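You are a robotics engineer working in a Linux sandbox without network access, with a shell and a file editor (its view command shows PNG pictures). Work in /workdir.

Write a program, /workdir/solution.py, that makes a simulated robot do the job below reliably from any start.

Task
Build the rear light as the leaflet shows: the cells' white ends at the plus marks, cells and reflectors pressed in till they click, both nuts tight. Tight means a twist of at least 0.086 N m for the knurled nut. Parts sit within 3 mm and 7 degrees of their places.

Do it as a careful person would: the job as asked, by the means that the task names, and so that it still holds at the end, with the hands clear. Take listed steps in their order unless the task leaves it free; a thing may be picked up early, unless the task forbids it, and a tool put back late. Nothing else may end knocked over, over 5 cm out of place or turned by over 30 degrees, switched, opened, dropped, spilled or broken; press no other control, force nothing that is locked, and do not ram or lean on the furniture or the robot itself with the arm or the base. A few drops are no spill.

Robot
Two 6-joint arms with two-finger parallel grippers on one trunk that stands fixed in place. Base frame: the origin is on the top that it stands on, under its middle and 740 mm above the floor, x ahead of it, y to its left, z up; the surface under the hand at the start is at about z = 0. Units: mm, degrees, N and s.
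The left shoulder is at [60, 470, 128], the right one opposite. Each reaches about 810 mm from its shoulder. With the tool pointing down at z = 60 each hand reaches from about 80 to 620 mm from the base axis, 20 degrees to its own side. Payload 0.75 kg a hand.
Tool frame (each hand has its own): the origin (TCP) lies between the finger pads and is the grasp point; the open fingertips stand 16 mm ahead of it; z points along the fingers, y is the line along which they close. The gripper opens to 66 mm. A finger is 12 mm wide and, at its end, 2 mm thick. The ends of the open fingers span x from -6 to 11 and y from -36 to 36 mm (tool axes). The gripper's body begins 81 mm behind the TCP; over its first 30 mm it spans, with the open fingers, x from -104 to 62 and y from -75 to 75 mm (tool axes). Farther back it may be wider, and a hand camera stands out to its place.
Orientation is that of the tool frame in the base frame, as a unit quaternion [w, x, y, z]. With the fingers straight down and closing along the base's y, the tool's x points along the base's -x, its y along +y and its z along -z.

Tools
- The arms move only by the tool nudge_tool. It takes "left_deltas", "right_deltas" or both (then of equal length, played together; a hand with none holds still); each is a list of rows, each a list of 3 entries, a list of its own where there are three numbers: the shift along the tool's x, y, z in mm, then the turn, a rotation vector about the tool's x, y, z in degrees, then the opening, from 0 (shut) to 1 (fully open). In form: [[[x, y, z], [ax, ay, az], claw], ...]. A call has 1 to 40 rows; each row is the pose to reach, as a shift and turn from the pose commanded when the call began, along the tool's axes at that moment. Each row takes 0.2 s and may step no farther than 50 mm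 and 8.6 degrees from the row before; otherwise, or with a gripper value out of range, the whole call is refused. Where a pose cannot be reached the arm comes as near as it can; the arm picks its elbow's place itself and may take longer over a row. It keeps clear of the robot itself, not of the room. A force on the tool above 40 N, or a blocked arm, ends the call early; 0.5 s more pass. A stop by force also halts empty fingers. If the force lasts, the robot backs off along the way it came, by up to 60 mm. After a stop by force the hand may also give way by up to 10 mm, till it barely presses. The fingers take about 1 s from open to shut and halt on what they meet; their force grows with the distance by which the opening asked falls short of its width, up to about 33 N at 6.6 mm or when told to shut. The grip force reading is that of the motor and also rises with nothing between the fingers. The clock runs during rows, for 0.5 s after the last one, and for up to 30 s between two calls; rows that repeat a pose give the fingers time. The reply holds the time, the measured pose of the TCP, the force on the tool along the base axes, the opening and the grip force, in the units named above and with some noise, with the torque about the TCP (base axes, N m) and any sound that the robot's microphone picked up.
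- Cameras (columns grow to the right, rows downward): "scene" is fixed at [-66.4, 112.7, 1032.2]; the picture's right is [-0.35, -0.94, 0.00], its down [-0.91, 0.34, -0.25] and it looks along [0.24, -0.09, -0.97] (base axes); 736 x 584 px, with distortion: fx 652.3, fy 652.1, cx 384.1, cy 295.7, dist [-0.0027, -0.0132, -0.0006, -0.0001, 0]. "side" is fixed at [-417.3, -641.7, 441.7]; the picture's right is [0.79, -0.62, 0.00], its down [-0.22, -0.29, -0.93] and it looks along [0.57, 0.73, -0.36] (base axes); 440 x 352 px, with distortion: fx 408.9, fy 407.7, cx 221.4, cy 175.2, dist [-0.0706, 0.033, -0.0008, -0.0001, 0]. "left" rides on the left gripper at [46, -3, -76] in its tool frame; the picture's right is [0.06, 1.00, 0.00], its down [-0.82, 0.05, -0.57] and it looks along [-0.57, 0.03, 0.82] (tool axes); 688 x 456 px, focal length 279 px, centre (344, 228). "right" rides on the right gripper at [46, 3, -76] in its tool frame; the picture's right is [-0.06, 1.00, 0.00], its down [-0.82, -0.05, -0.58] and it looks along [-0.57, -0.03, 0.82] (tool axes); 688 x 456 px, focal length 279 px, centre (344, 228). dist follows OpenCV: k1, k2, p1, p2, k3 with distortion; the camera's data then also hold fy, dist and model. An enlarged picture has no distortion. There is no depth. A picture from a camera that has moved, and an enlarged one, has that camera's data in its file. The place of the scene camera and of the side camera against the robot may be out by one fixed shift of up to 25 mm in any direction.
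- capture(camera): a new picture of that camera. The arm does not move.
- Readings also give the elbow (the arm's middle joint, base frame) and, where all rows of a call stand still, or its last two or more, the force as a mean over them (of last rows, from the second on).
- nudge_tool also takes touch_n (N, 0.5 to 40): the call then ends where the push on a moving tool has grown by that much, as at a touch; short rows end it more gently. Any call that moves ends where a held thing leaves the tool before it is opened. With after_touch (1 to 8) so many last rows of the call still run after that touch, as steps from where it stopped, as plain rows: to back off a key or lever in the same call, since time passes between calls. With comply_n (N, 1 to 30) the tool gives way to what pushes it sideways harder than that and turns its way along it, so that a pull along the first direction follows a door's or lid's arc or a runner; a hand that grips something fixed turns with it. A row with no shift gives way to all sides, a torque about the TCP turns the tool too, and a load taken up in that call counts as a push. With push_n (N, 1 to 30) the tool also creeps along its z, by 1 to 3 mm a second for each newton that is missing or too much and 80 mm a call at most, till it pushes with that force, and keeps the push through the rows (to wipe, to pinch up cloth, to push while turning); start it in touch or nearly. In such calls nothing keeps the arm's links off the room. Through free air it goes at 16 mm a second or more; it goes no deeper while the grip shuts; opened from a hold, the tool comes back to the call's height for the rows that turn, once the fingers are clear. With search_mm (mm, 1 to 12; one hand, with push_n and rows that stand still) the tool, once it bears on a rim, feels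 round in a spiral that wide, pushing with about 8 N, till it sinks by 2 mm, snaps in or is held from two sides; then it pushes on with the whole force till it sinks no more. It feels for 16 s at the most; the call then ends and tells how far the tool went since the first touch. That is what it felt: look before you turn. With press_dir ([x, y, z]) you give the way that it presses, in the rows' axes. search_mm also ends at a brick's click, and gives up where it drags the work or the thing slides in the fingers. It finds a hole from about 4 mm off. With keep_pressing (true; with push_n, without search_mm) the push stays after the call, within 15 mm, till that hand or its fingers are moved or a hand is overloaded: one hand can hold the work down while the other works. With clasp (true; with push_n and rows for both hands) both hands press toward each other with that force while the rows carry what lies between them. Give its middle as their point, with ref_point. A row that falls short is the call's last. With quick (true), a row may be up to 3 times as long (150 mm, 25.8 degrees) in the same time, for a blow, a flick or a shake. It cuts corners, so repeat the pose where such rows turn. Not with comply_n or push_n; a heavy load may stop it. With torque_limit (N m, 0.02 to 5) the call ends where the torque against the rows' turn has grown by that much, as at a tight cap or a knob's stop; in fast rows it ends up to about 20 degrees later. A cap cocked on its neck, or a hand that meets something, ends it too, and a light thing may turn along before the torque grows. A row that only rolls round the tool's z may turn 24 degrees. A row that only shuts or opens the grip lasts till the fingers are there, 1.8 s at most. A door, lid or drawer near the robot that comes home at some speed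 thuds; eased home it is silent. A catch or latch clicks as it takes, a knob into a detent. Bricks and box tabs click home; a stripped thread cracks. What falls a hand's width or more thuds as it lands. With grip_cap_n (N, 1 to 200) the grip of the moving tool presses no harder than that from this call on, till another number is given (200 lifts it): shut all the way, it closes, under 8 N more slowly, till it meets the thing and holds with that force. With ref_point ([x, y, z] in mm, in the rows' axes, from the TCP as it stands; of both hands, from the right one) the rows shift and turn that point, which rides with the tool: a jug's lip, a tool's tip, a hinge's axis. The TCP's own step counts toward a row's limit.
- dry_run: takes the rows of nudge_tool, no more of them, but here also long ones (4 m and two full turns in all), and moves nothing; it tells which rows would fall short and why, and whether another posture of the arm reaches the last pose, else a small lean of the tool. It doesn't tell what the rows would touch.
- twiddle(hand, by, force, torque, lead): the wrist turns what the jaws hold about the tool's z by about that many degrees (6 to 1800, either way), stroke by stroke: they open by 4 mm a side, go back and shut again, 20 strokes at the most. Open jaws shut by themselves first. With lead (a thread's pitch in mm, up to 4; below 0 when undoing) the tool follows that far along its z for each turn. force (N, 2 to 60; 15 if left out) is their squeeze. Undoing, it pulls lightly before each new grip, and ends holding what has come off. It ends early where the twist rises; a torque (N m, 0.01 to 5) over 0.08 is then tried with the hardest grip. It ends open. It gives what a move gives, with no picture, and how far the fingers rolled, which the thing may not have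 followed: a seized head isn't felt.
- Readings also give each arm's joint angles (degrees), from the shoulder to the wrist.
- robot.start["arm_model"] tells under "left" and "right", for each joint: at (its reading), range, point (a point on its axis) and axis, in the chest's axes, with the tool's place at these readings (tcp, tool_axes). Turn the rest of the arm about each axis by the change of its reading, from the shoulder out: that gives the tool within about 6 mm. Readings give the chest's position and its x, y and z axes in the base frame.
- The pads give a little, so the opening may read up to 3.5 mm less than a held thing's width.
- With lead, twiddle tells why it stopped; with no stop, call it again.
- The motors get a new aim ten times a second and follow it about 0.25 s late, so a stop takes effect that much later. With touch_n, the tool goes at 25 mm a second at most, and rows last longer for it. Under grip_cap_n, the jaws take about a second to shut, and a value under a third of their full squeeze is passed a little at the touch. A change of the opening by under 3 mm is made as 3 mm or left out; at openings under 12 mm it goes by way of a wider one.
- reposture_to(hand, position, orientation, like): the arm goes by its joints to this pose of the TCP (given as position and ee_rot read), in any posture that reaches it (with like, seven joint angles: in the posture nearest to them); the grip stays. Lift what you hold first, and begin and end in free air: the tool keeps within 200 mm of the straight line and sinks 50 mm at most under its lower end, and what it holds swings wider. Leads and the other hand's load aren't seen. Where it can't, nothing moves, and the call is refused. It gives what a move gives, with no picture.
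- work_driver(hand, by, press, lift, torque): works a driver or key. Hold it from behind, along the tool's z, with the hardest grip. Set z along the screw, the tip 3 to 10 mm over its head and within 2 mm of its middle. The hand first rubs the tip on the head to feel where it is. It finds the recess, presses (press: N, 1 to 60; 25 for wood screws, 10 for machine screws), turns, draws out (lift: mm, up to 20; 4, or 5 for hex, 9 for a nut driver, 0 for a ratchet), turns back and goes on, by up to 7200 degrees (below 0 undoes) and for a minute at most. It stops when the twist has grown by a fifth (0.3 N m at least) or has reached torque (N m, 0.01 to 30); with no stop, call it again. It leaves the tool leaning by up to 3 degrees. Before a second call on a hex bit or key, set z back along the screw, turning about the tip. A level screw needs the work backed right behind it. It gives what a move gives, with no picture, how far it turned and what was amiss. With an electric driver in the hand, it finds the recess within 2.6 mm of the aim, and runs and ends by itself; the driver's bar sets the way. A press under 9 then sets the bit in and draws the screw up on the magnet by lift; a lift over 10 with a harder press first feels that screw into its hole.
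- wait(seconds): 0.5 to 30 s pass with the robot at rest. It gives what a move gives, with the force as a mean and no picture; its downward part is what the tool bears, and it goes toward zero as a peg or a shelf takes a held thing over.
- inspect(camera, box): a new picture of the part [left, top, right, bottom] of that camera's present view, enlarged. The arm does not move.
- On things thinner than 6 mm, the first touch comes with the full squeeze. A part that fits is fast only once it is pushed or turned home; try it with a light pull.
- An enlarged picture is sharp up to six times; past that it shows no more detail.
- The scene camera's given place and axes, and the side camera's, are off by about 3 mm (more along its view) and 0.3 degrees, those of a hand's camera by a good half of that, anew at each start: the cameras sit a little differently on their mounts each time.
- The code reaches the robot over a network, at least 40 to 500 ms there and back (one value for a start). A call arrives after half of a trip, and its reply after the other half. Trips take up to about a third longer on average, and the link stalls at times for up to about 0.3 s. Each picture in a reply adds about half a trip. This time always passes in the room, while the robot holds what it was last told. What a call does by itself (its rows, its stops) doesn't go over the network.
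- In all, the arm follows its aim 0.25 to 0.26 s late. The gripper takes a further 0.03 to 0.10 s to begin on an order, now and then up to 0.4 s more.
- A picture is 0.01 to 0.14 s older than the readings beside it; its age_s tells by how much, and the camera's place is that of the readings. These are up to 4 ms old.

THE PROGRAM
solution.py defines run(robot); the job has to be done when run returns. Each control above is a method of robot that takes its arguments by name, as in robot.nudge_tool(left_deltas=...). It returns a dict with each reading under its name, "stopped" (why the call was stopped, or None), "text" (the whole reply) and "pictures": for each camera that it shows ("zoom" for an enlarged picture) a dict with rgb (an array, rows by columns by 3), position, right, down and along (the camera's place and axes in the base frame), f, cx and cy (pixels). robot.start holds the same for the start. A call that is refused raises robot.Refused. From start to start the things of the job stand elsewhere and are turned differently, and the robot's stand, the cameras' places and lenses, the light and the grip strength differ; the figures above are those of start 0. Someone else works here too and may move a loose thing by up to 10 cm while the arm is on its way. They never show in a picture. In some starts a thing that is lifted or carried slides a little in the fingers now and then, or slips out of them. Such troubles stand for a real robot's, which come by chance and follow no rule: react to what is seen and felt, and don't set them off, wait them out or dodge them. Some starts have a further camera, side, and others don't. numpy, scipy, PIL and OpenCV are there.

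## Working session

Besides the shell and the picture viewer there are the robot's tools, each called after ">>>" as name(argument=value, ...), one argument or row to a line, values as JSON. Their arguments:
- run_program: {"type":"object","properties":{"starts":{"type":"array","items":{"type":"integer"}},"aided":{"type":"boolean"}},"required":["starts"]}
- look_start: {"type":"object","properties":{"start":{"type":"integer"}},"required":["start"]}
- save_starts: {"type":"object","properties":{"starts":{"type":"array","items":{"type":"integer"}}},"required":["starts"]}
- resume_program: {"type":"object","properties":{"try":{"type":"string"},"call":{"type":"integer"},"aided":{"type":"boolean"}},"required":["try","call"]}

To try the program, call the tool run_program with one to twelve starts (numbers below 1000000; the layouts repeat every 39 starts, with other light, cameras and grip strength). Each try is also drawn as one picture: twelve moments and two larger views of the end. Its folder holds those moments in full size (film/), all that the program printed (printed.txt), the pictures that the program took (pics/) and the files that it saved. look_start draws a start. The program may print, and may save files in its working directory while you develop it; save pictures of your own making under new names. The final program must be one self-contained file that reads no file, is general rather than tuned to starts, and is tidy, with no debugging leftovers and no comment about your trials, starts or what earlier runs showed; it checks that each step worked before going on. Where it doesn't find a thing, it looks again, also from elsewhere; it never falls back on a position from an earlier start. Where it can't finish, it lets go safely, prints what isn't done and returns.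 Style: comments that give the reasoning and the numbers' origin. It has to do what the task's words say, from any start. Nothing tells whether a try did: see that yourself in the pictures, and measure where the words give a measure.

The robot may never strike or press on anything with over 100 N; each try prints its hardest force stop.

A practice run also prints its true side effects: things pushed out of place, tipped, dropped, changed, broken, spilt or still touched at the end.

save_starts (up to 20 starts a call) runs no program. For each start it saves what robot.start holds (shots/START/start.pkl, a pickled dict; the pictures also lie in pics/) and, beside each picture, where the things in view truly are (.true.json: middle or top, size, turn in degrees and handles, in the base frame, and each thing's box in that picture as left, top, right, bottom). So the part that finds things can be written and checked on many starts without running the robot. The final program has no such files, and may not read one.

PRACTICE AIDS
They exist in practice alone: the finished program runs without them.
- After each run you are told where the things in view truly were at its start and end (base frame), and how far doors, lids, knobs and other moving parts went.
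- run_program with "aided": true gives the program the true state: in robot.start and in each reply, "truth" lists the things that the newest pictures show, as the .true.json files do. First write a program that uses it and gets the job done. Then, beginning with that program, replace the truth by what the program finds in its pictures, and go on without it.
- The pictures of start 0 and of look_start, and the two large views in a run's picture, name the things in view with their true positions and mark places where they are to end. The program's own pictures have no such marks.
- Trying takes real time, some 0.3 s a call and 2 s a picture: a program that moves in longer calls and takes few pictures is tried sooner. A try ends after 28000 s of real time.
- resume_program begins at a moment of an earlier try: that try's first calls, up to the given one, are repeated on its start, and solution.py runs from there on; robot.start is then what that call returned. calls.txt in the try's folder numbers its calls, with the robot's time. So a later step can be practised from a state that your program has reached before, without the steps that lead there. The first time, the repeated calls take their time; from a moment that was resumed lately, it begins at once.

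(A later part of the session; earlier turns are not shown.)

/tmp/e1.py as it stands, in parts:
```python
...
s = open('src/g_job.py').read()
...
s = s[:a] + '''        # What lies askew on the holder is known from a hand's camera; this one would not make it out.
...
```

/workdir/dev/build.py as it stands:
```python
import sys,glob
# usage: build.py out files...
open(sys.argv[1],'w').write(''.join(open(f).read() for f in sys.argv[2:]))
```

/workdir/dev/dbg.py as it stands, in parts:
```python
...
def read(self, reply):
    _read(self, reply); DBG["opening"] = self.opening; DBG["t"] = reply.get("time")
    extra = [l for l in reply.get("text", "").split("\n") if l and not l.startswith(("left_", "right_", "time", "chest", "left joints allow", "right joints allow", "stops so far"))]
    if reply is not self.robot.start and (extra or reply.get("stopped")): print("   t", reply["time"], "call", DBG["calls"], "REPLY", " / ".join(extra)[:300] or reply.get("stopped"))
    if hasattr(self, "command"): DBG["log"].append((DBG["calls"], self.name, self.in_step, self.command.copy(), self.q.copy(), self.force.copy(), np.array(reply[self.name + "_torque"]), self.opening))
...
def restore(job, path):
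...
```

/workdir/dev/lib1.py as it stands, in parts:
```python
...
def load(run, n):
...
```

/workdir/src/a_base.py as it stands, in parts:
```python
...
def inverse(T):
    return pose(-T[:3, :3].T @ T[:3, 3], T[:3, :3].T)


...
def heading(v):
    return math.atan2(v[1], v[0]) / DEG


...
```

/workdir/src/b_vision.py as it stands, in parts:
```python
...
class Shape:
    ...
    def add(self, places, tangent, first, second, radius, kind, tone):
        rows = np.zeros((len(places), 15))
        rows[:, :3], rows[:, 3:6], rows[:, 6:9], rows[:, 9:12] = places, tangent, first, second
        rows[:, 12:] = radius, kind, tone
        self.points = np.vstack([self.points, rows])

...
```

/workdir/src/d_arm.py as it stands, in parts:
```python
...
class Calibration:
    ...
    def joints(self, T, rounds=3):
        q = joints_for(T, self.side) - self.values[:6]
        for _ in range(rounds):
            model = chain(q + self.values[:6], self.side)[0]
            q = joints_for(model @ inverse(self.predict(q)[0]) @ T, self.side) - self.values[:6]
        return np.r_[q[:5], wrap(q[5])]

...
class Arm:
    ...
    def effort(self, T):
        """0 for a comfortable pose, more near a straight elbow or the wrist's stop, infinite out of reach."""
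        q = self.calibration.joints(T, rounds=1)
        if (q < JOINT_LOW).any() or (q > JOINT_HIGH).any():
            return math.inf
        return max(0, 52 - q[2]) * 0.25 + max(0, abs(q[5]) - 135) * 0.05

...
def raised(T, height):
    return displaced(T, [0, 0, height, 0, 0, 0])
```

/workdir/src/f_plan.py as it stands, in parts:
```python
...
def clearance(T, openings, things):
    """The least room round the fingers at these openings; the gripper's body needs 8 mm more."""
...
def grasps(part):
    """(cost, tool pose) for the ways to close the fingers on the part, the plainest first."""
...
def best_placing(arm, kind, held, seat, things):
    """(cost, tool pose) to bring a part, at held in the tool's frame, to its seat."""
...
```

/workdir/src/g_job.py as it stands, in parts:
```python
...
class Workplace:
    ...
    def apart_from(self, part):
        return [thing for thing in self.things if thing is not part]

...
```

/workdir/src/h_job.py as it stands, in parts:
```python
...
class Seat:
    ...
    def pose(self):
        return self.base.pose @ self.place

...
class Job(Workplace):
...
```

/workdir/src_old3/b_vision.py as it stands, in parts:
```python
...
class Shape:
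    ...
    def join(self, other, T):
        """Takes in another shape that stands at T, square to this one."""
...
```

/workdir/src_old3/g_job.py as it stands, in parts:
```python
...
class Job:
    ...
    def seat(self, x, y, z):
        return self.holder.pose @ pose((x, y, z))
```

View /workdir/runs/040_start64/pics/009_scene.png

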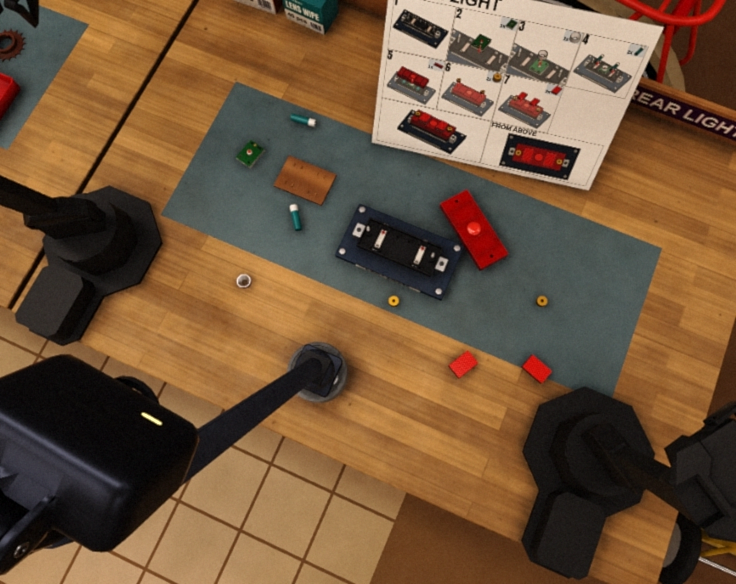

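```bash
cd /workdir && sed -n 318,336p runs/040_start64/printed.txt | cut -c1-160; sed -n 985,1010p runs/040_start64/calls.txt | cut -c1-100 | awk '{print $1,$4}' | tr '\n' ';'; awk '$1>=920 && $1<=1262 {print $4}' runs/040_start64/calls.txt | uniq -c | tr '\n' ';'; cat > dev/pl2.py <<'EOF'
import glob,sys,pickle
src=''.join(open(f).read() for f in sorted(glob.glob('/workdir/src/[a-h]_*.py')))
exec(src); exec(open('/workdir/dev/dbg.py').read())
class R:
    start=pickle.load(open('/workdir/shots/0/start.pkl','rb')); Refused=KeyError
    def capture(self,camera): return self.start
job=Job(R()); restore(job,sys.argv[1])
part=job.loose[0]; seat=[s for s in job.seats[part.kind] if not s.part][0]
print(part.kind.name,part.pose[:3,3],heading(part.pose[:3,0]))
for base,T in grasps(part)[:400]:
    for arm in job.arms:
        e=arm.effort(T)
        if e<math.inf and abs(T[2,3]-grasps(part)[0][1][2,3])<1.2 or 0:
            pass
seen=set()
for base,T in grasps(part):
    key=tuple(np.round(T[:3,:3].ravel(),2))
    if key in seen: continue
    seen.add(key)
    for arm in job.arms:
        print(arm.name,'base %.1f'%base,'x',T[:3,0],'z',T[:3,2],'effort %.1f %.1f'%(arm.effort(T),arm.effort(raised(T,35))),'clear %.1f'%clearance(T,[44,54],job.apart_from(part)),'q',arm.calibration.joints(T).round(),'placing %.1f'%best_placing(arm,part.kind,inverse(T)@part.pose,seat.pose,job.apart_from(part))[0])
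EOF
python3 dev/pl2.py /workdir/runs/040_start64/state0922.pkl | cut -c1-200
```

```text
== step  | call 922 t 1448.0 real 1037
== take reflector[ 163. -341.] | call 923 t 1448.0 real 1037
   [95] measure reflector share 0.81 n 81 strain 1.0 moved [-0.09  0.97 -0.63  0.04 -0.07  0.03]
   [96] measure reflector share 1.00 n 88 strain 0.5 moved [ 0.29  0.45 -0.16  0.08  0.14 -0.26]
   [97] measure reflector share 0.85 n 68 strain 0.7 moved [ 0.35 -0.11  0.69  0.01 -0.04  0.  ]
   [98] measure reflector share 0.88 n 60 strain 0.6 moved [ 0.26 -0.35  0.45 -0.06  0.08 -0.2 ]
   [99] measure reflector share 0.85 n 68 strain 0.6 moved [ 0.   -0.33  0.42  0.01 -0.14  0.15]
   [100] measure reflector share 0.84 n 57 strain 0.8 moved [ 0.24 -0.33  0.64 -0.04  0.04 -0.18]
there is no way to take the reflector; trying again
== recover  | call 1259 t 1567.4 real 1143
== step  | call 1262 t 1624.4 real 1145
== take reflector[ 164. -340.] | call 1370 t 1624.4 real 1174
   [101] measure reflector share 0.85 n 68 strain 0.6 moved [-0.37 -0.34  0.43  0.03 -0.23  0.27]
   [102] measure reflector share 0.82 n 56 strain 0.5 moved [ 0.22 -0.29  0.28 -0.06  0.12 -0.28]
   [103] measure reflector share 0.85 n 68 strain 0.7 moved [-0.23 -0.16  0.61  0.02 -0.12  0.1 ]
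   [104] measure reflector share 0.90 n 61 strain 0.4 moved [ 0.23 -0.26  0.2  -0.05  0.06 -0.21]
   [105] measure reflector share 0.85 n 68 strain 0.5 moved [-0.12 -0.36  0.31  0.02 -0.14  0.14]
   [106] measure reflector share 0.88 n 60 strain 0.6 moved [ 0.27 -0.22  0.4  -0.05  0.04 -0.17]
there is no way to take the reflector; trying again
985 dry_run;986 dry_run;987 dry_run;988 dry_run;989 dry_run;990 dry_run;991 dry_run;992 dry_run;993 dry_run;994 dry_run;995 dry_run;996 dry_run;997 dry_run;998 dry_run;999 dry_run;1000 dry_run;1001 dry_run;1002 dry_run;1003 dry_run;1004 dry_run;1005 dry_run;1006 dry_run;1007 dry_run;1008 dry_run;1009 dry_run;1010 dry_run;      3 nudge_tool;      2 dry_run;      2 nudge_tool;      1 capture;      1 inspect;    108 dry_run;      2 nudge_tool;      1 capture;      1 inspect;    108 dry_run;      1 nudge_tool;      1 capture;      1 inspect;    108 dry_run;      3 nudge_tool;reflector [ 163.44 -341.22    0.  ] 71.01017120357471
left base 0.0 x [-0.95  0.33  0.  ] z [ 0.  0. -1.] effort inf inf clear 7.4 q [84. 72. 11.  0. 94. 65.] placing 0.3
right base 0.0 x [-0.95  0.33  0.  ] z [ 0.  0. -1.] effort 0.0 0.0 clear 7.4 q [ 52. -22. 157.   2.  44.  70.] placing 0.1
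left base 0.0 x [ 0.95 -0.33  0.  ] z [ 0.  0. -1.] effort inf inf clear 6.9 q [  84.   72.   11.    0.   94. -115.] placing 0.3
right base 0.0 x [ 0.95 -0.33  0.  ] z [ 0.  0. -1.] effort 0.0 0.0 clear 6.9 q [  53.  -23.  157.    2.   45. -108.] placing 0.1
left base 2.0 x [-0.94  0.32  0.14] z [-0.13  0.05 -0.99] effort inf inf clear 8.7 q [82. 72. 11.  8. 97. 64.] placing 1.4
right base 2.0 x [-0.94  0.32  0.14] z [-0.13  0.05 -0.99] effort 0.0 0.0 clear 8.7 q [ 42. -19. 155.  12.  47.  54.] placing 1.3
left base 2.0 x [-0.94  0.32 -0.14] z [ 0.13 -0.05 -0.99] effort inf inf clear 6.5 q [86. 72. 11. -7. 91. 66.] placing 1.4
right base 2.0 x [-0.94  0.32 -0.14] z [ 0.13 -0.05 -0.99] effort 0.0 0.0 clear 6.5 q [ 62. -24. 158.  -9.  44.  88.] placing 1.2
left base 2.0 x [ 0.94 -0.32  0.14] z [ 0.13 -0.05 -0.99] effort inf inf clear 6.7 q [  86.   72.   11.   -7.   91. -114.] placing 1.4
right base 2.0 x [ 0.94 -0.32  0.14] z [ 0.13 -0.05 -0.99] effort 0.0 0.0 clear 6.7 q [ 64. -23. 158.  -9.  44. -90.] placing 1.3
left base 2.0 x [ 0.94 -0.32 -0.14] z [-0.13  0.05 -0.99] effort inf inf clear 8.6 q [  82.   72.   11.    7.   97. -116.] placing 1.4
right base 2.0 x [ 0.94 -0.32 -0.14] z [-0.13  0.05 -0.99] effort 0.0 0.0 clear 8.6 q [  44.  -20.  155.   11.   48. -125.] placing 1.2
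left base 4.0 x [-0.91  0.31  0.28] z [-0.26  0.09 -0.96] effort inf inf clear 10.0 q [ 80.  73.  11.  15. 101.  63.] placing 3.4
right base 4.0 x [-0.91  0.31  0.28] z [-0.26  0.09 -0.96] effort 0.0 0.0 clear 10.0 q [ 34. -15. 152.  19.  52.  41.] placing 3.3
left base 4.0 x [-0.91  0.31 -0.28] z [ 0.26 -0.09 -0.96] effort inf inf clear 7.5 q [ 87.  72.  11. -14.  88.  68.] placing 2.6
right base 4.0 x [-0.91  0.31 -0.28] z [ 0.26 -0.09 -0.96] effort 0.0 0.0 clear 7.5 q [ 73. -23. 159. -20.  46. 107.] placing 2.4
left base 4.0 x [ 0.91 -0.31  0.28] z [ 0.26 -0.09 -0.96] effort inf inf clear 7.1 q [  88.   73.   11.  -15.   88. -112.] placing 3.4
right base 4.0 x [ 0.91 -0.31  0.28] z [ 0.26 -0.09 -0.96] effort 0.0 0.0 clear 7.1 q [ 75. -22. 159. -20.  46. -71.] placing 3.3
left base 4.0 x [ 0.91 -0.31 -0.28] z [-0.26  0.09 -0.96] effort inf inf clear 6.5 q [  80.   73.   11.   14.  101. -116.] placing 2.6
right base 4.0 x [ 0.91 -0.31 -0.28] z [-0.26  0.09 -0.96] effort 0.1 0.0 clear 6.5 q [  35.  -16.  153.   18.   52. -137.] placing 2.4
left base 6.0 x [-0.86  0.3   0.41] z [-0.38  0.13 -0.91] effort inf inf clear 10.0 q [ 78.  74.  11.  22. 104.  64.] placing 4.2
right base 6.0 x [-0.86  0.3   0.41] z [-0.38  0.13 -0.91] effort 0.0 0.0 clear 10.0 q [ 28.  -9. 150.  23.  56.  32.] placing 4.2
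left base 6.0 x [-0.86  0.3  -0.41] z [ 0.38 -0.13 -0.91] effort inf inf clear 7.4 q [ 89.  73.  11. -22.  85.  70.] placing 3.8
right base 6.0 x [-0.86  0.3  -0.41] z [ 0.38 -0.13 -0.91] effort 0.0 0.0 clear 7.4 q [ 84. -20. 159. -29.  50. 124.] placing 3.6
left base 6.0 x [ 0.86 -0.3   0.41] z [ 0.38 -0.13 -0.91] effort inf inf clear 7.9 q [  90.   73.   11.  -22.   85. -110.] placing 4.2
right base 6.0 x [ 0.86 -0.3   0.41] z [ 0.38 -0.13 -0.91] effort 0.0 0.0 clear 7.9 q [ 85. -18. 159. -29.  49. -54.] placing 4.2
left base 6.0 x [ 0.86 -0.3  -0.41] z [-0.38  0.13 -0.91] effort inf inf clear 7.0 q [  79.   73.   11.   22.  104. -116.] placing 3.8
right base 6.0 x [ 0.86 -0.3  -0.41] z [-0.38  0.13 -0.91] effort 0.6 0.4 clear 7.0 q [  29.  -10.  150.   23.   57. -147.] placing 3.6
left base 8.0 x [-0.8   0.28  0.53] z [-0.5   0.17 -0.85] effort inf inf clear 10.0 q [ 77.  75.  11.  29. 107.  64.] placing 5.0
right base 8.0 x [-0.8   0.28  0.53] z [-0.5   0.17 -0.85] effort 0.0 0.0 clear 10.0 q [ 23.  -3. 147.  26.  61.  25.] placing 5.1
left base 8.0 x [-0.8   0.28 -0.53] z [ 0.5  -0.17 -0.85] effort inf inf clear 6.8 q [ 91.  74.  11. -30.  82.  72.] placing 5.0
right base 8.0 x [-0.8   0.28 -0.53] z [ 0.5  -0.17 -0.85] effort 0.1 0.0 clear 6.8 q [ 93. -14. 158. -34.  54. 138.] placing 4.8
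left base 8.0 x [ 0.8  -0.28  0.53] z [ 0.5  -0.17 -0.85] effort inf inf clear 6.6 q [  91.   74.   11.  -30.   82. -107.] placing 5.0
right base 8.0 x [ 0.8  -0.28  0.53] z [ 0.5  -0.17 -0.85] effort 0.0 0.0 clear 6.6 q [ 94. -13. 158. -34.  54. -41.] placing 5.1
left base 8.0 x [ 0.8  -0.28 -0.53] z [-0.5   0.17 -0.85] effort inf inf clear 10.0 q [  77.   74.   11.   29.  107. -116.] placing 5.0
right base 8.0 x [ 0.8  -0.28 -0.53] z [-0.5   0.17 -0.85] effort 1.0 0.8 clear 10.0 q [  24.   -4.  147.   26.   62. -154.] placing 4.8
```

```bash
cd /workdir; ls; ls runs | tail -20; cat b.sh; cat dev/res.py; cat dev/dbg.py; wc -l src/*
```

```text
b.sh
dev
pics
runs
shots
solution.py
src
src_old3
src_old4
src_old5
src_old6
src_old7
src_old8
start0
038_start48
038_start49
038_start50
038_start52
039_start40
039_start42
039_start49
039_start51
039_start53
039_start54
039_start56
039_start59
040_start53
040_start56
040_start60
040_start61
040_start62
040_start63
040_start64
040_start65
#!/bin/sh
cd /workdir && python3 dev/build.py solution.py src/[a-z]_*.py "$@" && python3 -c "exec(open('solution.py').read())"
DBG["resume"] = "/workdir/runs/023_start1/state0440.pkl"


# ---------------- development only ----------------
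import pickle, time, builtins, traceback
np.set_printoptions(linewidth=200, suppress=True, precision=2)
DBG = dict(n=0, save=True, verbose=1, calls=0, keep=True, log=[], t0=time.time())
KINDS = {k.name: k for k in (HOLDER, TRAY, LEAFLET, ROBOT, *PARTS)}
class Proxy:
    def __init__(self, robot): self._r = robot; self.start = robot.start; self.Refused = robot.Refused
    def __getattr__(self, name):
        f = getattr(self._r, name)
        def call(**kw):
            r = f(**kw); DBG["calls"] += 1
            if "truth" in r: DBG["truth"] = r["truth"]
            if name == "dry_run" and "every row" not in r["text"] and DBG["verbose"] > 1: print("   dry", r["text"][:200])
            return r
        return call
def overlay(shape, T, view, others=()):
    img = (255 * (view.rgb[:, :, ::-1] / 255.) ** .7).astype(np.uint8)
    img[view.clear == 0, 2] = np.maximum(img[view.clear == 0, 2], 60)
    places, pixels, normals, tones, _ = visible_edges(shape, T, view, others)
    if len(places):
        o, q = find_edges(view, pixels, normals, tones, 2)
        for p, a, b in zip(pixels, o, q):
            cv2.circle(img, tuple(np.round(p * 8).astype(int)), 8, (0, 255, 0) if abs(a) < 1.2 and b > .25 else (255, 0, 255), -1, cv2.LINE_AA, 3)
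    return img
_search = search
def search(shape, T, views, free, others=(), keep=4):
    fit = _search(shape, T, views, free, others, keep)
    import sys
    who = sys._getframe(1).f_code.co_name
    if who == "sight": who = sys._getframe(2).f_code.co_name
    if who != "find":
        name = next((k.name.split()[-1] for k in (HOLDER, *PARTS) if k.shape is shape or k.near is shape), "other")
        DBG["n"] += 1
        if DBG["verbose"]: print(f"   [{DBG['n']}] {who} {name} share {fit.share:.2f} n {fit.count} strain {fit.strain:.1f} moved {gap(fit.pose, T)}")
        if DBG["save"]:
            img = overlay(shape, fit.pose, views[0], others)
            cv2.putText(img, f"{DBG['n']} {who} {name} {fit.share:.2f}", (4, 30), 0, .6, (0, 255, 255), 1)
            cv2.imwrite(f"fit{DBG['n']:03d}.jpg", img)
            v = views[0]
            if DBG.get("keep"): pickle.dump(dict(n=DBG["n"], who=who, name=name, pose=fit.pose, prior=T, free=free, share=fit.share, f=v.f, centre=v.centre, cam=v.pose, png=cv2.imencode(".png", np.dstack([v.rgb, v.clear]))[1], others=[(o.boxes, w) for o, w in others], opening=DBG.get("opening"), boxes=list(shape.boxes)), open(f"fit{DBG['n']:03d}.pkl", "wb"))
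    return fit
_read = Arm.read
def read(self, reply):
    _read(self, reply); DBG["opening"] = self.opening; DBG["t"] = reply.get("time")
    extra = [l for l in reply.get("text", "").split("\n") if l and not l.startswith(("left_", "right_", "time", "chest", "left joints allow", "right joints allow", "stops so far"))]
    if reply is not self.robot.start and (extra or reply.get("stopped")): print("   t", reply["time"], "call", DBG["calls"], "REPLY", " / ".join(extra)[:300] or reply.get("stopped"))
    if hasattr(self, "command"): DBG["log"].append((DBG["calls"], self.name, self.in_step, self.command.copy(), self.q.copy(), self.force.copy(), np.array(reply[self.name + "_torque"]), self.opening))
Arm.read = read
_come = Arm.come_down
def come_down(self, T, point, tolerance, tries=6):
    n = DBG["calls"]; ok = _come(self, T, point, tolerance, tries)
    print(f"   come_down {ok} calls {DBG['calls'] - n} miss", np.array(self.miss(T, point)))
    return ok
Arm.come_down = come_down
def rel(T):
    g = inverse(DBG["job"].holder.pose) @ T
    return np.r_[g[:3, 3], g[:2, 2] / DEG, heading(g[:3, 0])]
_send = Arm.send
def send(self, *a, **kw):
    import sys
    f = sys._getframe(1)
    _send(self, *a, **kw)
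    if f.f_code.co_name == "lower" and DBG["verbose"]:
        T = inverse(DBG["job"].holder.pose) @ self.tool @ (self.held if self.load else pose(TIP_Z * EZ, DOWN))
        print(f"      lower d {f.f_locals['depth']:.1f} push {f.f_locals['push']}:", "part" if self.load else "tips", T[:3, 3], "tilt", T[:2, 2] / DEG, "yaw %.1f" % heading(T[:3, 0]), "F", self.force, "open", self.opening)
Arm.send = send
def dump(job, tag):
    things = job.things + [a.load for a in job.arms if a.load and a.load not in job.things]
    ix = lambda t: None if t is None else next(i for i, x in enumerate(things) if x is t)
    st = dict(calls=DBG["calls"], n=DBG["n"], things=[(t.kind.name, t.pose, t.quality) for t in things], fixed=list(map(ix, job.fixed)), fitted=list(map(ix, job.fitted)), loose=list(map(ix, job.loose)),
              holder=ix(job.holder), scene_camera=job.scene_camera, busy=job.busy and job.busy.name, surveyed=job.surveyed, missed=job.missed,
              seats={k.name: [(ix(s.base), s.place[:3, 3], ix(s.part), s.clicked, s.done) for s in v] for k, v in job.seats.items()},
              arms=[dict(cal=a.calibration.__dict__, load=ix(a.load), **{k: getattr(a, k) for k in ("mount", "offsets", "held", "command", "in_step", "claw", "learnt_lag", "q", "opening", "force")}) for a in job.arms])
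    pickle.dump(st, open(f"state{DBG['calls']:04d}.pkl", "wb"))
    pickle.dump(DBG["log"], open("log.pkl", "wb"))
def restore(job, path):
    st = pickle.load(open(path, "rb")); DBG["calls"] = st["calls"]; DBG["n"] = st["n"]
    things = [Thing(KINDS[k], T, q) for k, T, q in st["things"]]; get = lambda i: None if i is None else things[i]
    job.fixed, job.fitted, job.loose = ([things[i] for i in st[k]] for k in ("fixed", "fitted", "loose"))
    job.holder, job.scene_camera, job.surveyed, job.missed = get(st["holder"]), st["scene_camera"], st["surveyed"], st["missed"]
    for k, v in st["seats"].items():
        job.seats[KINDS[k]] = []
        for base, place, part, clicked, done in v:
            s = Seat(KINDS[k], things[base], place); s.part, s.clicked, s.done = get(part), clicked, done; job.seats[KINDS[k]].append(s)
    for a, d in zip(job.arms, st["arms"]):
        a.calibration.__dict__.update(d.pop("cal")); a.load = get(d.pop("load")); a.__dict__.update(d)
        a.lens = View(job.robot.capture(camera=a.name)["pictures"][a.name])
        if a.name == st["busy"]: job.busy = a
def traced(cls, name, save=False, after=None):
    f = getattr(cls, name)
    def g(self, *a, **kw):
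        what = " ".join(x.kind.name + (str(x.pose[:2, 3].round()) if hasattr(x, "pose") else "") if hasattr(x, "kind") else x.name for x in a if hasattr(x, "kind") or hasattr(x, "name"))
        print(f"== {name} {what} | call {DBG['calls']} t {DBG.get('t')} real {time.time() - DBG['t0']:.0f}")
        if save and self.holder: dump(self, name)
        r = f(self, *a, **kw)
        if after: after(self, r, *a)
        return r
    setattr(cls, name, g)
traced(Job, "step", True); traced(Job, "put_in", True); traced(Job, "make_fast", True); traced(Job, "set_aside"); traced(Job, "press_home"); traced(Job, "tighten"); traced(Job, "screw", after=lambda job, r, *a: print("   turned", r)); traced(Job, "recover"); traced(Workplace, "sweep"); traced(Workplace, "calibrate")
traced(Job, "take", after=lambda job, arm, *a: print("   held", arm.name, arm.held[:3, 3], "lean", round(angle_between(arm.tool[:3, 2], -EZ)), "open", arm.opening))
traced(Job, "inspect_seat", after=lambda job, r, seat: print("   seat", rel(seat.part.pose), "offset", np.array(seat.offset()), *[(t["centre"], t["yaw"], t["tilt"]) for t in DBG.get("truth", []) if seat.kind.name in t["name"] and norm(np.array(t["centre"][:2]) - seat.pose[:2, 3]) < 25]))
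traced(Workplace, "survey", after=lambda job, r: print("   ", [(t.kind.name[:8], t.pose[:3, 3].round().tolist(), round(float(t.quality), 2)) for t in job.things[1:]]))
_init = Job.__init__
def init(self, robot):
    _init(self, robot); DBG["job"] = self
    if DBG.get("resume"): restore(self, DBG["resume"])
Job.__init__ = init
_run = run
def run(robot):
    try: _run(Proxy(robot))
    finally:
        pickle.dump(DBG["log"], open("log.pkl", "wb")); print("END calls", DBG["calls"], "real", round(time.time() - DBG["t0"]))
   70 src/a_base.py
  337 src/b_vision.py
  210 src/c_shapes.py
  369 src/d_arm.py
  129 src/e_scene.py
  119 src/f_plan.py
  243 src/g_job.py
  388 src/h_job.py
 1865 total
```

```bash
cd /workdir; cat src/a_base.py src/d_arm.py
```

```text
import functools
import itertools
import math
import re

import cv2
import numpy as np
from scipy.spatial.transform import Rotation

# ----------------------------------------------------------------------------------------
# Geometry. Poses are 4 x 4 matrices; lengths are in mm and angles in degrees throughout.
# ----------------------------------------------------------------------------------------
EX, EY, EZ = np.eye(3)
DEG = math.pi / 180


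def turn(vector):
    return cv2.Rodrigues(np.asarray(vector, float) * DEG)[0]


def turn_vector(R):
    return Rotation.from_matrix(R).as_rotvec() / DEG


def pose(position=(0, 0, 0), R=None, yaw=0.0):
    T = np.eye(4)
    T[:3, :3] = turn(EZ * yaw) if R is None else R
    T[:3, 3] = position
    return T


def inverse(T):
    return pose(-T[:3, :3].T @ T[:3, 3], T[:3, :3].T)


def carry(T, points):
    return np.asarray(points, float) @ T[:3, :3].T + T[:3, 3]


def displaced(T, twist):
    """T shifted and turned about its own origin, both along the parent's axes."""
    return pose(T[:3, 3] + twist[:3], turn(twist[3:]) @ T[:3, :3])


def gap(T, start):
    """The twist that takes start to T."""
    return np.r_[T[:3, 3] - start[:3, 3], turn_vector(T[:3, :3] @ start[:3, :3].T)]


def heading(v):
    return math.atan2(v[1], v[0]) / DEG


def wrap(angle, period=360.0):
    return (angle + period / 2) % period - period / 2


def unit(v):
    v = np.asarray(v, float)
    return v / np.maximum(np.linalg.norm(v, axis=-1, keepdims=True), 1e-9)


def angle_between(a, b):
    return math.acos(np.clip(unit(a) @ unit(b), -1, 1)) / DEG


def norm(v):
    return float(np.linalg.norm(v))



# ----------------------------------------------------------------------------------------
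# The arms. The joints run from the shoulder to the wrist's roll; side is 1 (left) or -1.
# ----------------------------------------------------------------------------------------
UPPER_ARM, FOREARM, HAND = np.array([60.0, 0, 300]), 300.0, 199.6       # from start["arm_model"]
JOINT_LOW = np.array([-170, -100, 28, -170, 8, -168])       # a little inside the joints' ranges,
JOINT_HIGH = np.array([170, 68, 170, 170, 122, 168])        # and clear of a straight elbow or wrist
STIFFNESS = np.array([0.75, 4.6, 4.0, 0.18, 0.65, 0.18])    # N m a degree: torque reading against deflection
FULL_OPENING = 66.0
DOWN = np.diag([-1.0, 1, -1])


class Trouble(Exception):
    """A step did not go as it should."""


def shoulder(side):
    return np.array([60.0, 470 * side, 128])


def chain(q, side):
    """The tool's pose, and its twist per degree of each joint."""
    R, at = np.eye(3), shoulder(side)
    axes, points = [], []
    links = (0 * EZ, UPPER_ARM, FOREARM * EZ, 0 * EZ, 0 * EZ, HAND * EZ)
    for angle, axis, link in zip(q, (-side * EZ, EY, EY, -side * EZ, EY, -side * EZ), links):
        axes.append(R @ axis)
        points.append(at)
        R = R @ turn(axis * angle)
        at = at + R @ link
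    return pose(at, R), np.c_[np.cross(axes, at - np.array(points)) * DEG, axes].T


def joints_for(T, side):
    """The joints for a tool pose, elbow up. Out of reach, the elbow comes out straight."""
    wrist = T[:3, 3] - HAND * T[:3, 2] - shoulder(side)
    upper, kink = norm(UPPER_ARM), heading(UPPER_ARM[::-2])
    bend = math.acos(np.clip((wrist @ wrist - upper ** 2 - FOREARM ** 2) / (2 * upper * FOREARM), -1, 1))
    lean = heading((wrist[2], norm(wrist[:2])))
    lean -= heading((upper + FOREARM * math.cos(bend), FOREARM * math.sin(bend)))
    W = (turn(EZ * heading(wrist)) @ turn(EY * (lean + bend / DEG))).T @ T[:3, :3]
    return np.array([-side * heading(wrist), lean - kink, kink + bend / DEG, -side * heading(W[:2, 2]),
                     angle_between(W[:, 2], EZ), -side * heading((-W[2, 0], W[2, 1]))])


def camera_mount(side):
    """The hand camera in the tool's frame, as the robot's data have it."""
    axes = [[.0599 * side, .9982, 0], [-.8168, .049 * side, -.5748], [-.5737, .0344 * side, .8183]]
    return pose((46.5, -2.75 * side, -76.1), Rotation.from_matrix(np.transpose(axes)).as_matrix())


class Calibration:
    """Where the fingers truly are for given joint readings, learnt from sightings of the holder.

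    The unknowns are each joint's zero, the shift and tilt of the arm's foot, and the shift and
    tilt of the fingers on the wrist.
    """
    SPREAD = np.array([1.5, 1, 1, 3, 2.5, 2.5, 12, 12, 3, 0.25, 0.25, 0.4, 0.3, 0.7, 0.15, 0.15])
    FLOOR = np.diag([0.2, 0.2, 0.2, 0.05, 0.05, 0.05]) ** 2        # what this model leaves unexplained

    def __init__(self, side):
        self.side = side
        self.values = np.zeros(len(self.SPREAD))
        self.covariance = np.diag(self.SPREAD ** 2)
        self.sightings = []

    def predict(self, q):
        """The tool's true pose, and its twist per unit of each unknown."""
        v = self.values
        middle = pose((250, 0, 0))           # the foot tilts about the middle of the work
        foot = displaced(middle, np.r_[v[6:11], 0]) @ inverse(middle)
        T, J = chain(q + v[:6], self.side)
        T = foot @ T @ pose(v[11:14], turn(np.r_[v[14:], 0]))
        moves = [freedom(frame, (1, 1, 1), (1, 1, 0), T[:3, 3]) for frame in (middle, T)]
        return T, np.c_[J, moves[0], moves[1]]

    def joints(self, T, rounds=3):
        q = joints_for(T, self.side) - self.values[:6]
        for _ in range(rounds):
            model = chain(q + self.values[:6], self.side)[0]
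            q = joints_for(model @ inverse(self.predict(q)[0]) @ T, self.side) - self.values[:6]
        return np.r_[q[:5], wrap(q[5])]

    def learn(self, q, T, covariance):
        self.sightings.append((q, T, np.linalg.inv(covariance + self.FLOOR)))
        for _ in range(2):
            H, b = np.diag(self.SPREAD ** -2.0), -self.values / self.SPREAD ** 2
            for joints, seen, weight in self.sightings:
                expected, J = self.predict(joints)
                miss = gap(seen, expected)
                weight = weight / max(1.0, miss @ weight @ miss / 40) if seen is not T else weight
                H, b = H + J.T @ weight @ J, b + J.T @ weight @ miss
            self.covariance = np.linalg.inv(H)
            self.values = self.values + self.covariance @ b


class Arm:
    """Moves one arm's fingers to true poses, in spite of its soft, sticking joints."""

    def __init__(self, robot, name):
        self.robot, self.name = robot, name
        self.side = 1 if name == "left" else -1
        self.calibration = Calibration(self.side)
        self.mount, self.lens, self.offsets = camera_mount(self.side), None, []
        self.load = self.held = None         # what the fingers hold, and its pose in the tool's frame
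        self.clicked = False
        self.read(robot.start)
        self.command, self.in_step = self.q.copy(), False
        self.claw = min(self.opening / FULL_OPENING, 1.0)
        self.learnt_lag = np.zeros((2, 6))

    def read(self, reply):
        # The angles come rounded to 0.1 degrees, about 1 mm at the tool; its position is finer.
        q = np.delete(reply[self.name + "_joint angles"], 2)
        T, J = chain(q, self.side)
        miss = np.array(reply[self.name + "_position"]) - T[:3, 3]
        self.q = q + np.linalg.solve(J[:3].T @ J[:3] + 3 * np.eye(6), J[:3].T @ miss)
        self.opening = float(reply[self.name + "_opening"])
        self.force = np.array(reply.get(self.name + "_mean force", reply[self.name + "_ft_force"]))
        for sound in re.findall(r"\b(snap|click|pop)\b", reply["text"]):
            self.clicked = sound != "pop"    # a pop is a push fit that comes apart again
        self.reply = reply

    @property
    def tool(self):
        return self.calibration.predict(self.q)[0]

    @property
    def camera(self):
        return self.tool @ self.mount

    def effort(self, T):
        """0 for a comfortable pose, more near a straight elbow or the wrist's stop, infinite out of reach."""
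        q = self.calibration.joints(T, rounds=1)
        if (q < JOINT_LOW).any() or (q > JOINT_HIGH).any():
            return math.inf
        return max(0, 52 - q[2]) * 0.25 + max(0, abs(q[5]) - 135) * 0.05

    def is_turned_like(self, T):
        return norm(gap(T, self.tool)[3:]) < 50

    def within_reach(self, T):
        """T, drawn toward the shoulder as far as the elbow needs."""
        toward = np.r_[unit(shoulder(self.side)[:2] - T[:2, 3]), 0, 0, 0, 0]
        for _ in range(30):
            if self.calibration.joints(T, rounds=1)[2] > JOINT_LOW[2]:
                break
            T = displaced(T, toward * 6)
        return T

    def lag(self, q):
        """How far the joints stop from their command when they come rising (row 0) or falling."""
        reach = norm((chain(q, self.side)[0] @ [0, 0, -HAND, 1])[:2] - shoulder(self.side)[:2])
        return np.array([[-0.15, 0.3, 0.05, -0.2, -0.2, -0.25], [0.15, reach / 260, 0.95, 0.2, 0.2, 0.25]])

    def way_through(self, joints, step, turn_step):
        """Poses on straight lines from the first of these joint angles through the others.
        The tool turns as the joints do."""
        poses = []
        for last, q in zip(joints, joints[1:]):
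            a, b = chain(last, self.side)[0], chain(q, self.side)[0]
            turning = np.abs([[-1, 0, 0, 0, 0, 1], [0, 0, 0, 1, 0, 0], [0, 1, 1, 0, 1, 0]] @ (q - last)).sum()
            count = max(1, math.ceil(norm(b[:3, 3] - a[:3, 3]) / step), math.ceil(turning / turn_step))
            for t in np.arange(1, count + 1) / count:
                R = chain(last + t * (q - last), self.side)[0][:3, :3]
                poses.append(pose(a[:3, 3] + t * (b[:3, 3] - a[:3, 3]), R))
        return poses

    def rows(self, start, poses):
        rows, last = [], 0 * EZ
        for T in poses:
            move = inverse(start) @ T
            vector = turn_vector(move[:3, :3])       # past half a turn it has to count on, not flip
            last = min(vector, vector - 360 * unit(vector), key=lambda v: norm(v - last))
            rows.append([move[:3, 3].tolist(), last.tolist(), self.claw])
        return {self.name + "_deltas": rows}

    def allows(self, *poses):
        """Whether the robot, which keeps clear of itself, would come down to the last of these poses."""
        way = self.way_through([self.command, *map(self.calibration.joints, poses)], 150, 30)[-40:]
        reply = self.robot.dry_run(**self.rows(chain(self.command, self.side)[0], way))
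        short = reply.get(self.name + " hand would fall short", "").split("(")[0]
        return str(len(way)) not in re.findall(r"\d+", short)

    def send(self, commands, opening=None, step=25.0, turn_step=7.5, hold=0, **options):
        """Plays the way through these joint commands. The hand gives way to side loads of 30 N, well under
        the robot's stop, and in this mode it also follows the rows most closely."""
        self.claw = self.claw if opening is None else float(np.clip(opening / FULL_OPENING, 0, 1))
        start = chain(self.command, self.side)[0]
        poses = self.way_through([self.command, *commands], step, turn_step)
        poses += poses[-1:] * hold
        self.command = commands[-1]
        while poses:
            part, poses = poses[:40], poses[40:]
            self.read(self.robot.nudge_tool(**self.rows(start, part), comply_n=30, **options))
            if self.reply["stopped"]:
                self.lose_step()
                raise Trouble(self.reply["stopped"])
            start = part[-1]
        if "short" in self.reply["text"]:
            self.lose_step()
        self.in_step &= norm(self.force) < 25        # beyond that it may have given way

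    def set_fingers(self, opening, **options):
        self.send([self.command], opening, **options)

    @property
    def roll(self):
        """The wrist's angle, clockwise from the middle of its range."""
        return -self.side * self.q[5]

    def roll_to(self, angle, pace=23.0, **options):
        """Turns the wrist alone, by pace degrees a row."""
        self.send([np.r_[self.command[:5], -self.side * angle]], turn_step=pace, **options)

    def lose_step(self):
        """The robot has set its command itself; take it to lie amid the joints' play."""
        self.command, self.in_step = self.q - self.lag(self.q).mean(0), False

    def get_in_step(self):
        """Rows count from the last command, so that has to be known. For free air only."""
        T = chain(self.command, self.side)[0]
        self.read(self.robot.reposture_to(
            hand=self.name, position=T[:3, 3].tolist(), like=np.insert(self.command, 2, 0).tolist(),
            orientation=np.roll(Rotation.from_matrix(T[:3, :3]).as_quat(), 1).tolist()))
        self.in_step = True

    def go(self, *poses, **options):
        """Through these true poses, each joint's command set ahead by what that joint will lag.

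        A joint that turns back has its play taken up first. The shoulder's 2 degrees of it would
        let the hand dip by 20 mm.
        """
        commands, last, command = [], self.q, self.command
        for T in self.way_through([self.q, *map(self.calibration.joints, poses)], 70, 20):
            q = last + wrap(joints_for(T, self.side) - last)
            falling, moving = (q < last).astype(int), np.abs(q - last) > 0.035
            lag = (self.lag(q) + self.learnt_lag)[falling, range(6)]
            ready = np.where(moving, last - lag, command)
            commands += [ready] * int(np.abs(ready - command).max() > 0.7)
            command, last = np.where(moving, q - lag, command), np.where(moving, q, last)
            commands.append(command)
        self.send(commands, **options)
        self.learnt_lag[falling, range(6)] += np.clip(self.q - q, -0.5, 0.5) * moving
        self.learnt_lag = np.clip(self.learnt_lag, -0.7, 0.7)

    def sunk(self, command, depth):
        """The command moved straight down, with everything else about it left as it is."""
        T = chain(command, self.side)[0]
        J = chain(self.q + self.calibration.values[:6], self.side)[1]
        way = chain(self.q, self.side)[1] @ np.linalg.solve(J, [0, 0, -depth, 0, 0, 0])
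        return command + wrap(joints_for(displaced(T, np.r_[way[:3], 0, 0, 0]), self.side) - command)

    def braced(self):
        """The command with the shoulder's play taken up. A slack shoulder yields to the first touch,
        and the elbow then shoves the hand sideways."""
        command = self.command.copy()
        command[1] = max(command[1], self.q[1] - self.lag(self.q)[0, 1] - 0.3)
        return command

    def wound(self, force):
        """How far the joints' commands must lead for the fingertips to exert this force.

        A command that merely lies deeper would also shove sideways and tip the hand.
        """
        T, J = chain(self.q + self.calibration.values[:6], self.side)
        return J.T @ np.r_[np.divide(force, DEG), np.cross(TIP_Z * T[:3, 2], force)] / 1000 / STIFFNESS

    def lower(self, T, most):
        """Sinks to T. Where it is held up, it pushes ever harder, till something clicks or the push
        has grown to most. Gives the height that is left."""
        command, start = self.braced(), self.tool[2, 3]
        push, moving, self.clicked = 0, True, False
        for _ in range(30):
            height = self.tool[2, 3]
            if height - T[2, 3] < 0.6 or self.clicked or norm(self.force) > 34:      # the robot stops at 40 N
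                break
            # Up to 7 N, it may be nothing but a sticking joint that holds the hand up.
            if not moving and push >= most + 9 * (self.force[2] < 7):
                break
            depth = np.clip(height - T[2, 3], 1, 6) * moving
            push += 3 * (not moving)
            self.send([self.sunk(command, start - height + depth) + self.wound(-push * EZ)], step=4, hold=1)
            moving = height - self.tool[2, 3] > max(0.5 * depth, 0.8)
        return self.tool[2, 3] - T[2, 3]

    def relax(self, depth=0.0):
        """Takes all strain off the joints, so that the hand neither jumps when the fingers let go
        nor sags, by more than depth, when it is shaken."""
        self.send([self.sunk(self.q - self.lag(self.q).mean(0), depth)], step=5)

    def lift(self, height):
        self.go(raised(self.tool, height), step=6)

    def miss(self, T, points):
        """How far some points of the tool are from where T has them: sideways, upward, and the angle."""
        now = self.tool
        off = np.atleast_2d(carry(now, points) - carry(T, points))
        return np.linalg.norm(off[:, :2], axis=1).max(), off[:, 2].mean(), norm(gap(now, T)[3:])

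    def come_down(self, T, points, tolerance, tries=6):
        """Lowers the tool through free air to T, till the points are within tolerance of their plumb lines.

        The joints stick when they turn back, so each correction goes with a step down. The last step
        corrects nothing: it shows that the tool will go on straight.
        """
        if not self.in_step:
            self.get_in_step()
        for attempt in range(tries):
            allowed = tolerance * (1 + 0.2 * attempt)
            self.go(raised(T, 16), raised(T, 12), step=8)
            for height in (9, 6, 3):
                aside, _, angle = self.miss(T, points)
                if aside < 0.7 * allowed and angle < 0.8:
                    break
                self.go(raised(T, height))
            self.send([self.sunk(self.braced(), self.miss(T, points)[1])], step=5)
            aside, above, angle = self.miss(T, points)
            if aside < allowed and angle < 1.3 and abs(above) < 2.2:
                return True
        return False

    def look(self, points=None):
        """A picture from the hand's camera, enlarged to show these points (camera's frame) if any."""
        if points is None:
            picture = self.robot.capture(camera=self.name)["pictures"][self.name]
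        else:
            pixels, size = self.lens.project(points), self.lens.size
            share = np.clip(((np.ptp(pixels, axis=0) + 50) / size).max(), 0.36, 1)
            corner = np.clip((pixels.min(0) + pixels.max(0) - share * size) / 2, 0, size * (1 - share))
            box = [int(v) for v in (*corner, *(corner + share * size))]
            picture = self.robot.inspect(camera=self.name, box=box)["pictures"]["zoom"]
        view = View(picture, [carry(inverse(self.mount), o) for o in finger_outlines(self.opening)])
        # The camera's place tells how the arm has crept since the last reading, but the two differ
        # by a fixed amount of up to 1 mm as well.
        self.offsets.append(gap(view.pose, chain(self.q, self.side)[0] @ camera_mount(self.side)))
        T = displaced(view.pose, -np.median(self.offsets, axis=0)) @ inverse(camera_mount(self.side))
        self.q = self.q + wrap(joints_for(T, self.side) - self.q)
        return view

    def find_mount(self):
        """The camera sits a little off its place; the edges of the open fingers tell how."""
        self.lens = View(self.robot.capture(camera=self.name)["pictures"][self.name])
        seen = inverse(camera_mount(self.side))
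        free = freedom(np.eye(4), (1.5, 1.5, 2), (0.15, 0.15, 0.15), seen[:3, 3])
        fit = search(fingers_shape(self.opening), seen, [self.lens], free)
        if fit.share > 0.6:
            self.mount = inverse(fit.pose)
        return fit.share > 0.6

    def sight(self, view, shape, T, play=None, others=()):
        """Fits a shape that is expected at T and learns from it where the arm is. play holds the twists
        (camera's frame) by which the thing itself may be off. Gives the fit."""
        tool, J = self.calibration.predict(self.q)
        camera = tool @ self.mount
        seen = inverse(camera) @ T
        effect = -freedom(inverse(camera) @ pose(tool[:3, 3]), (1, 1, 1), (1, 1, 1), seen[:3, 3])
        doubt = np.linalg.cholesky(J @ self.calibration.covariance @ J.T + 4 * Calibration.FLOOR)
        play = np.zeros((6, 1)) if play is None else play
        fit = search(shape, seen, [view], np.c_[effect @ doubt, play], others)
        if fit.share > 0.45 and fit.count > 30:
            back = np.linalg.inv(effect)
            self.calibration.learn(self.q.copy(), displaced(tool, back @ gap(fit.pose, seen)),
                                   back @ (fit.covariance + play @ play.T) @ back.T)
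        return fit


def raised(T, height):
    return displaced(T, [0, 0, height, 0, 0, 0])
```

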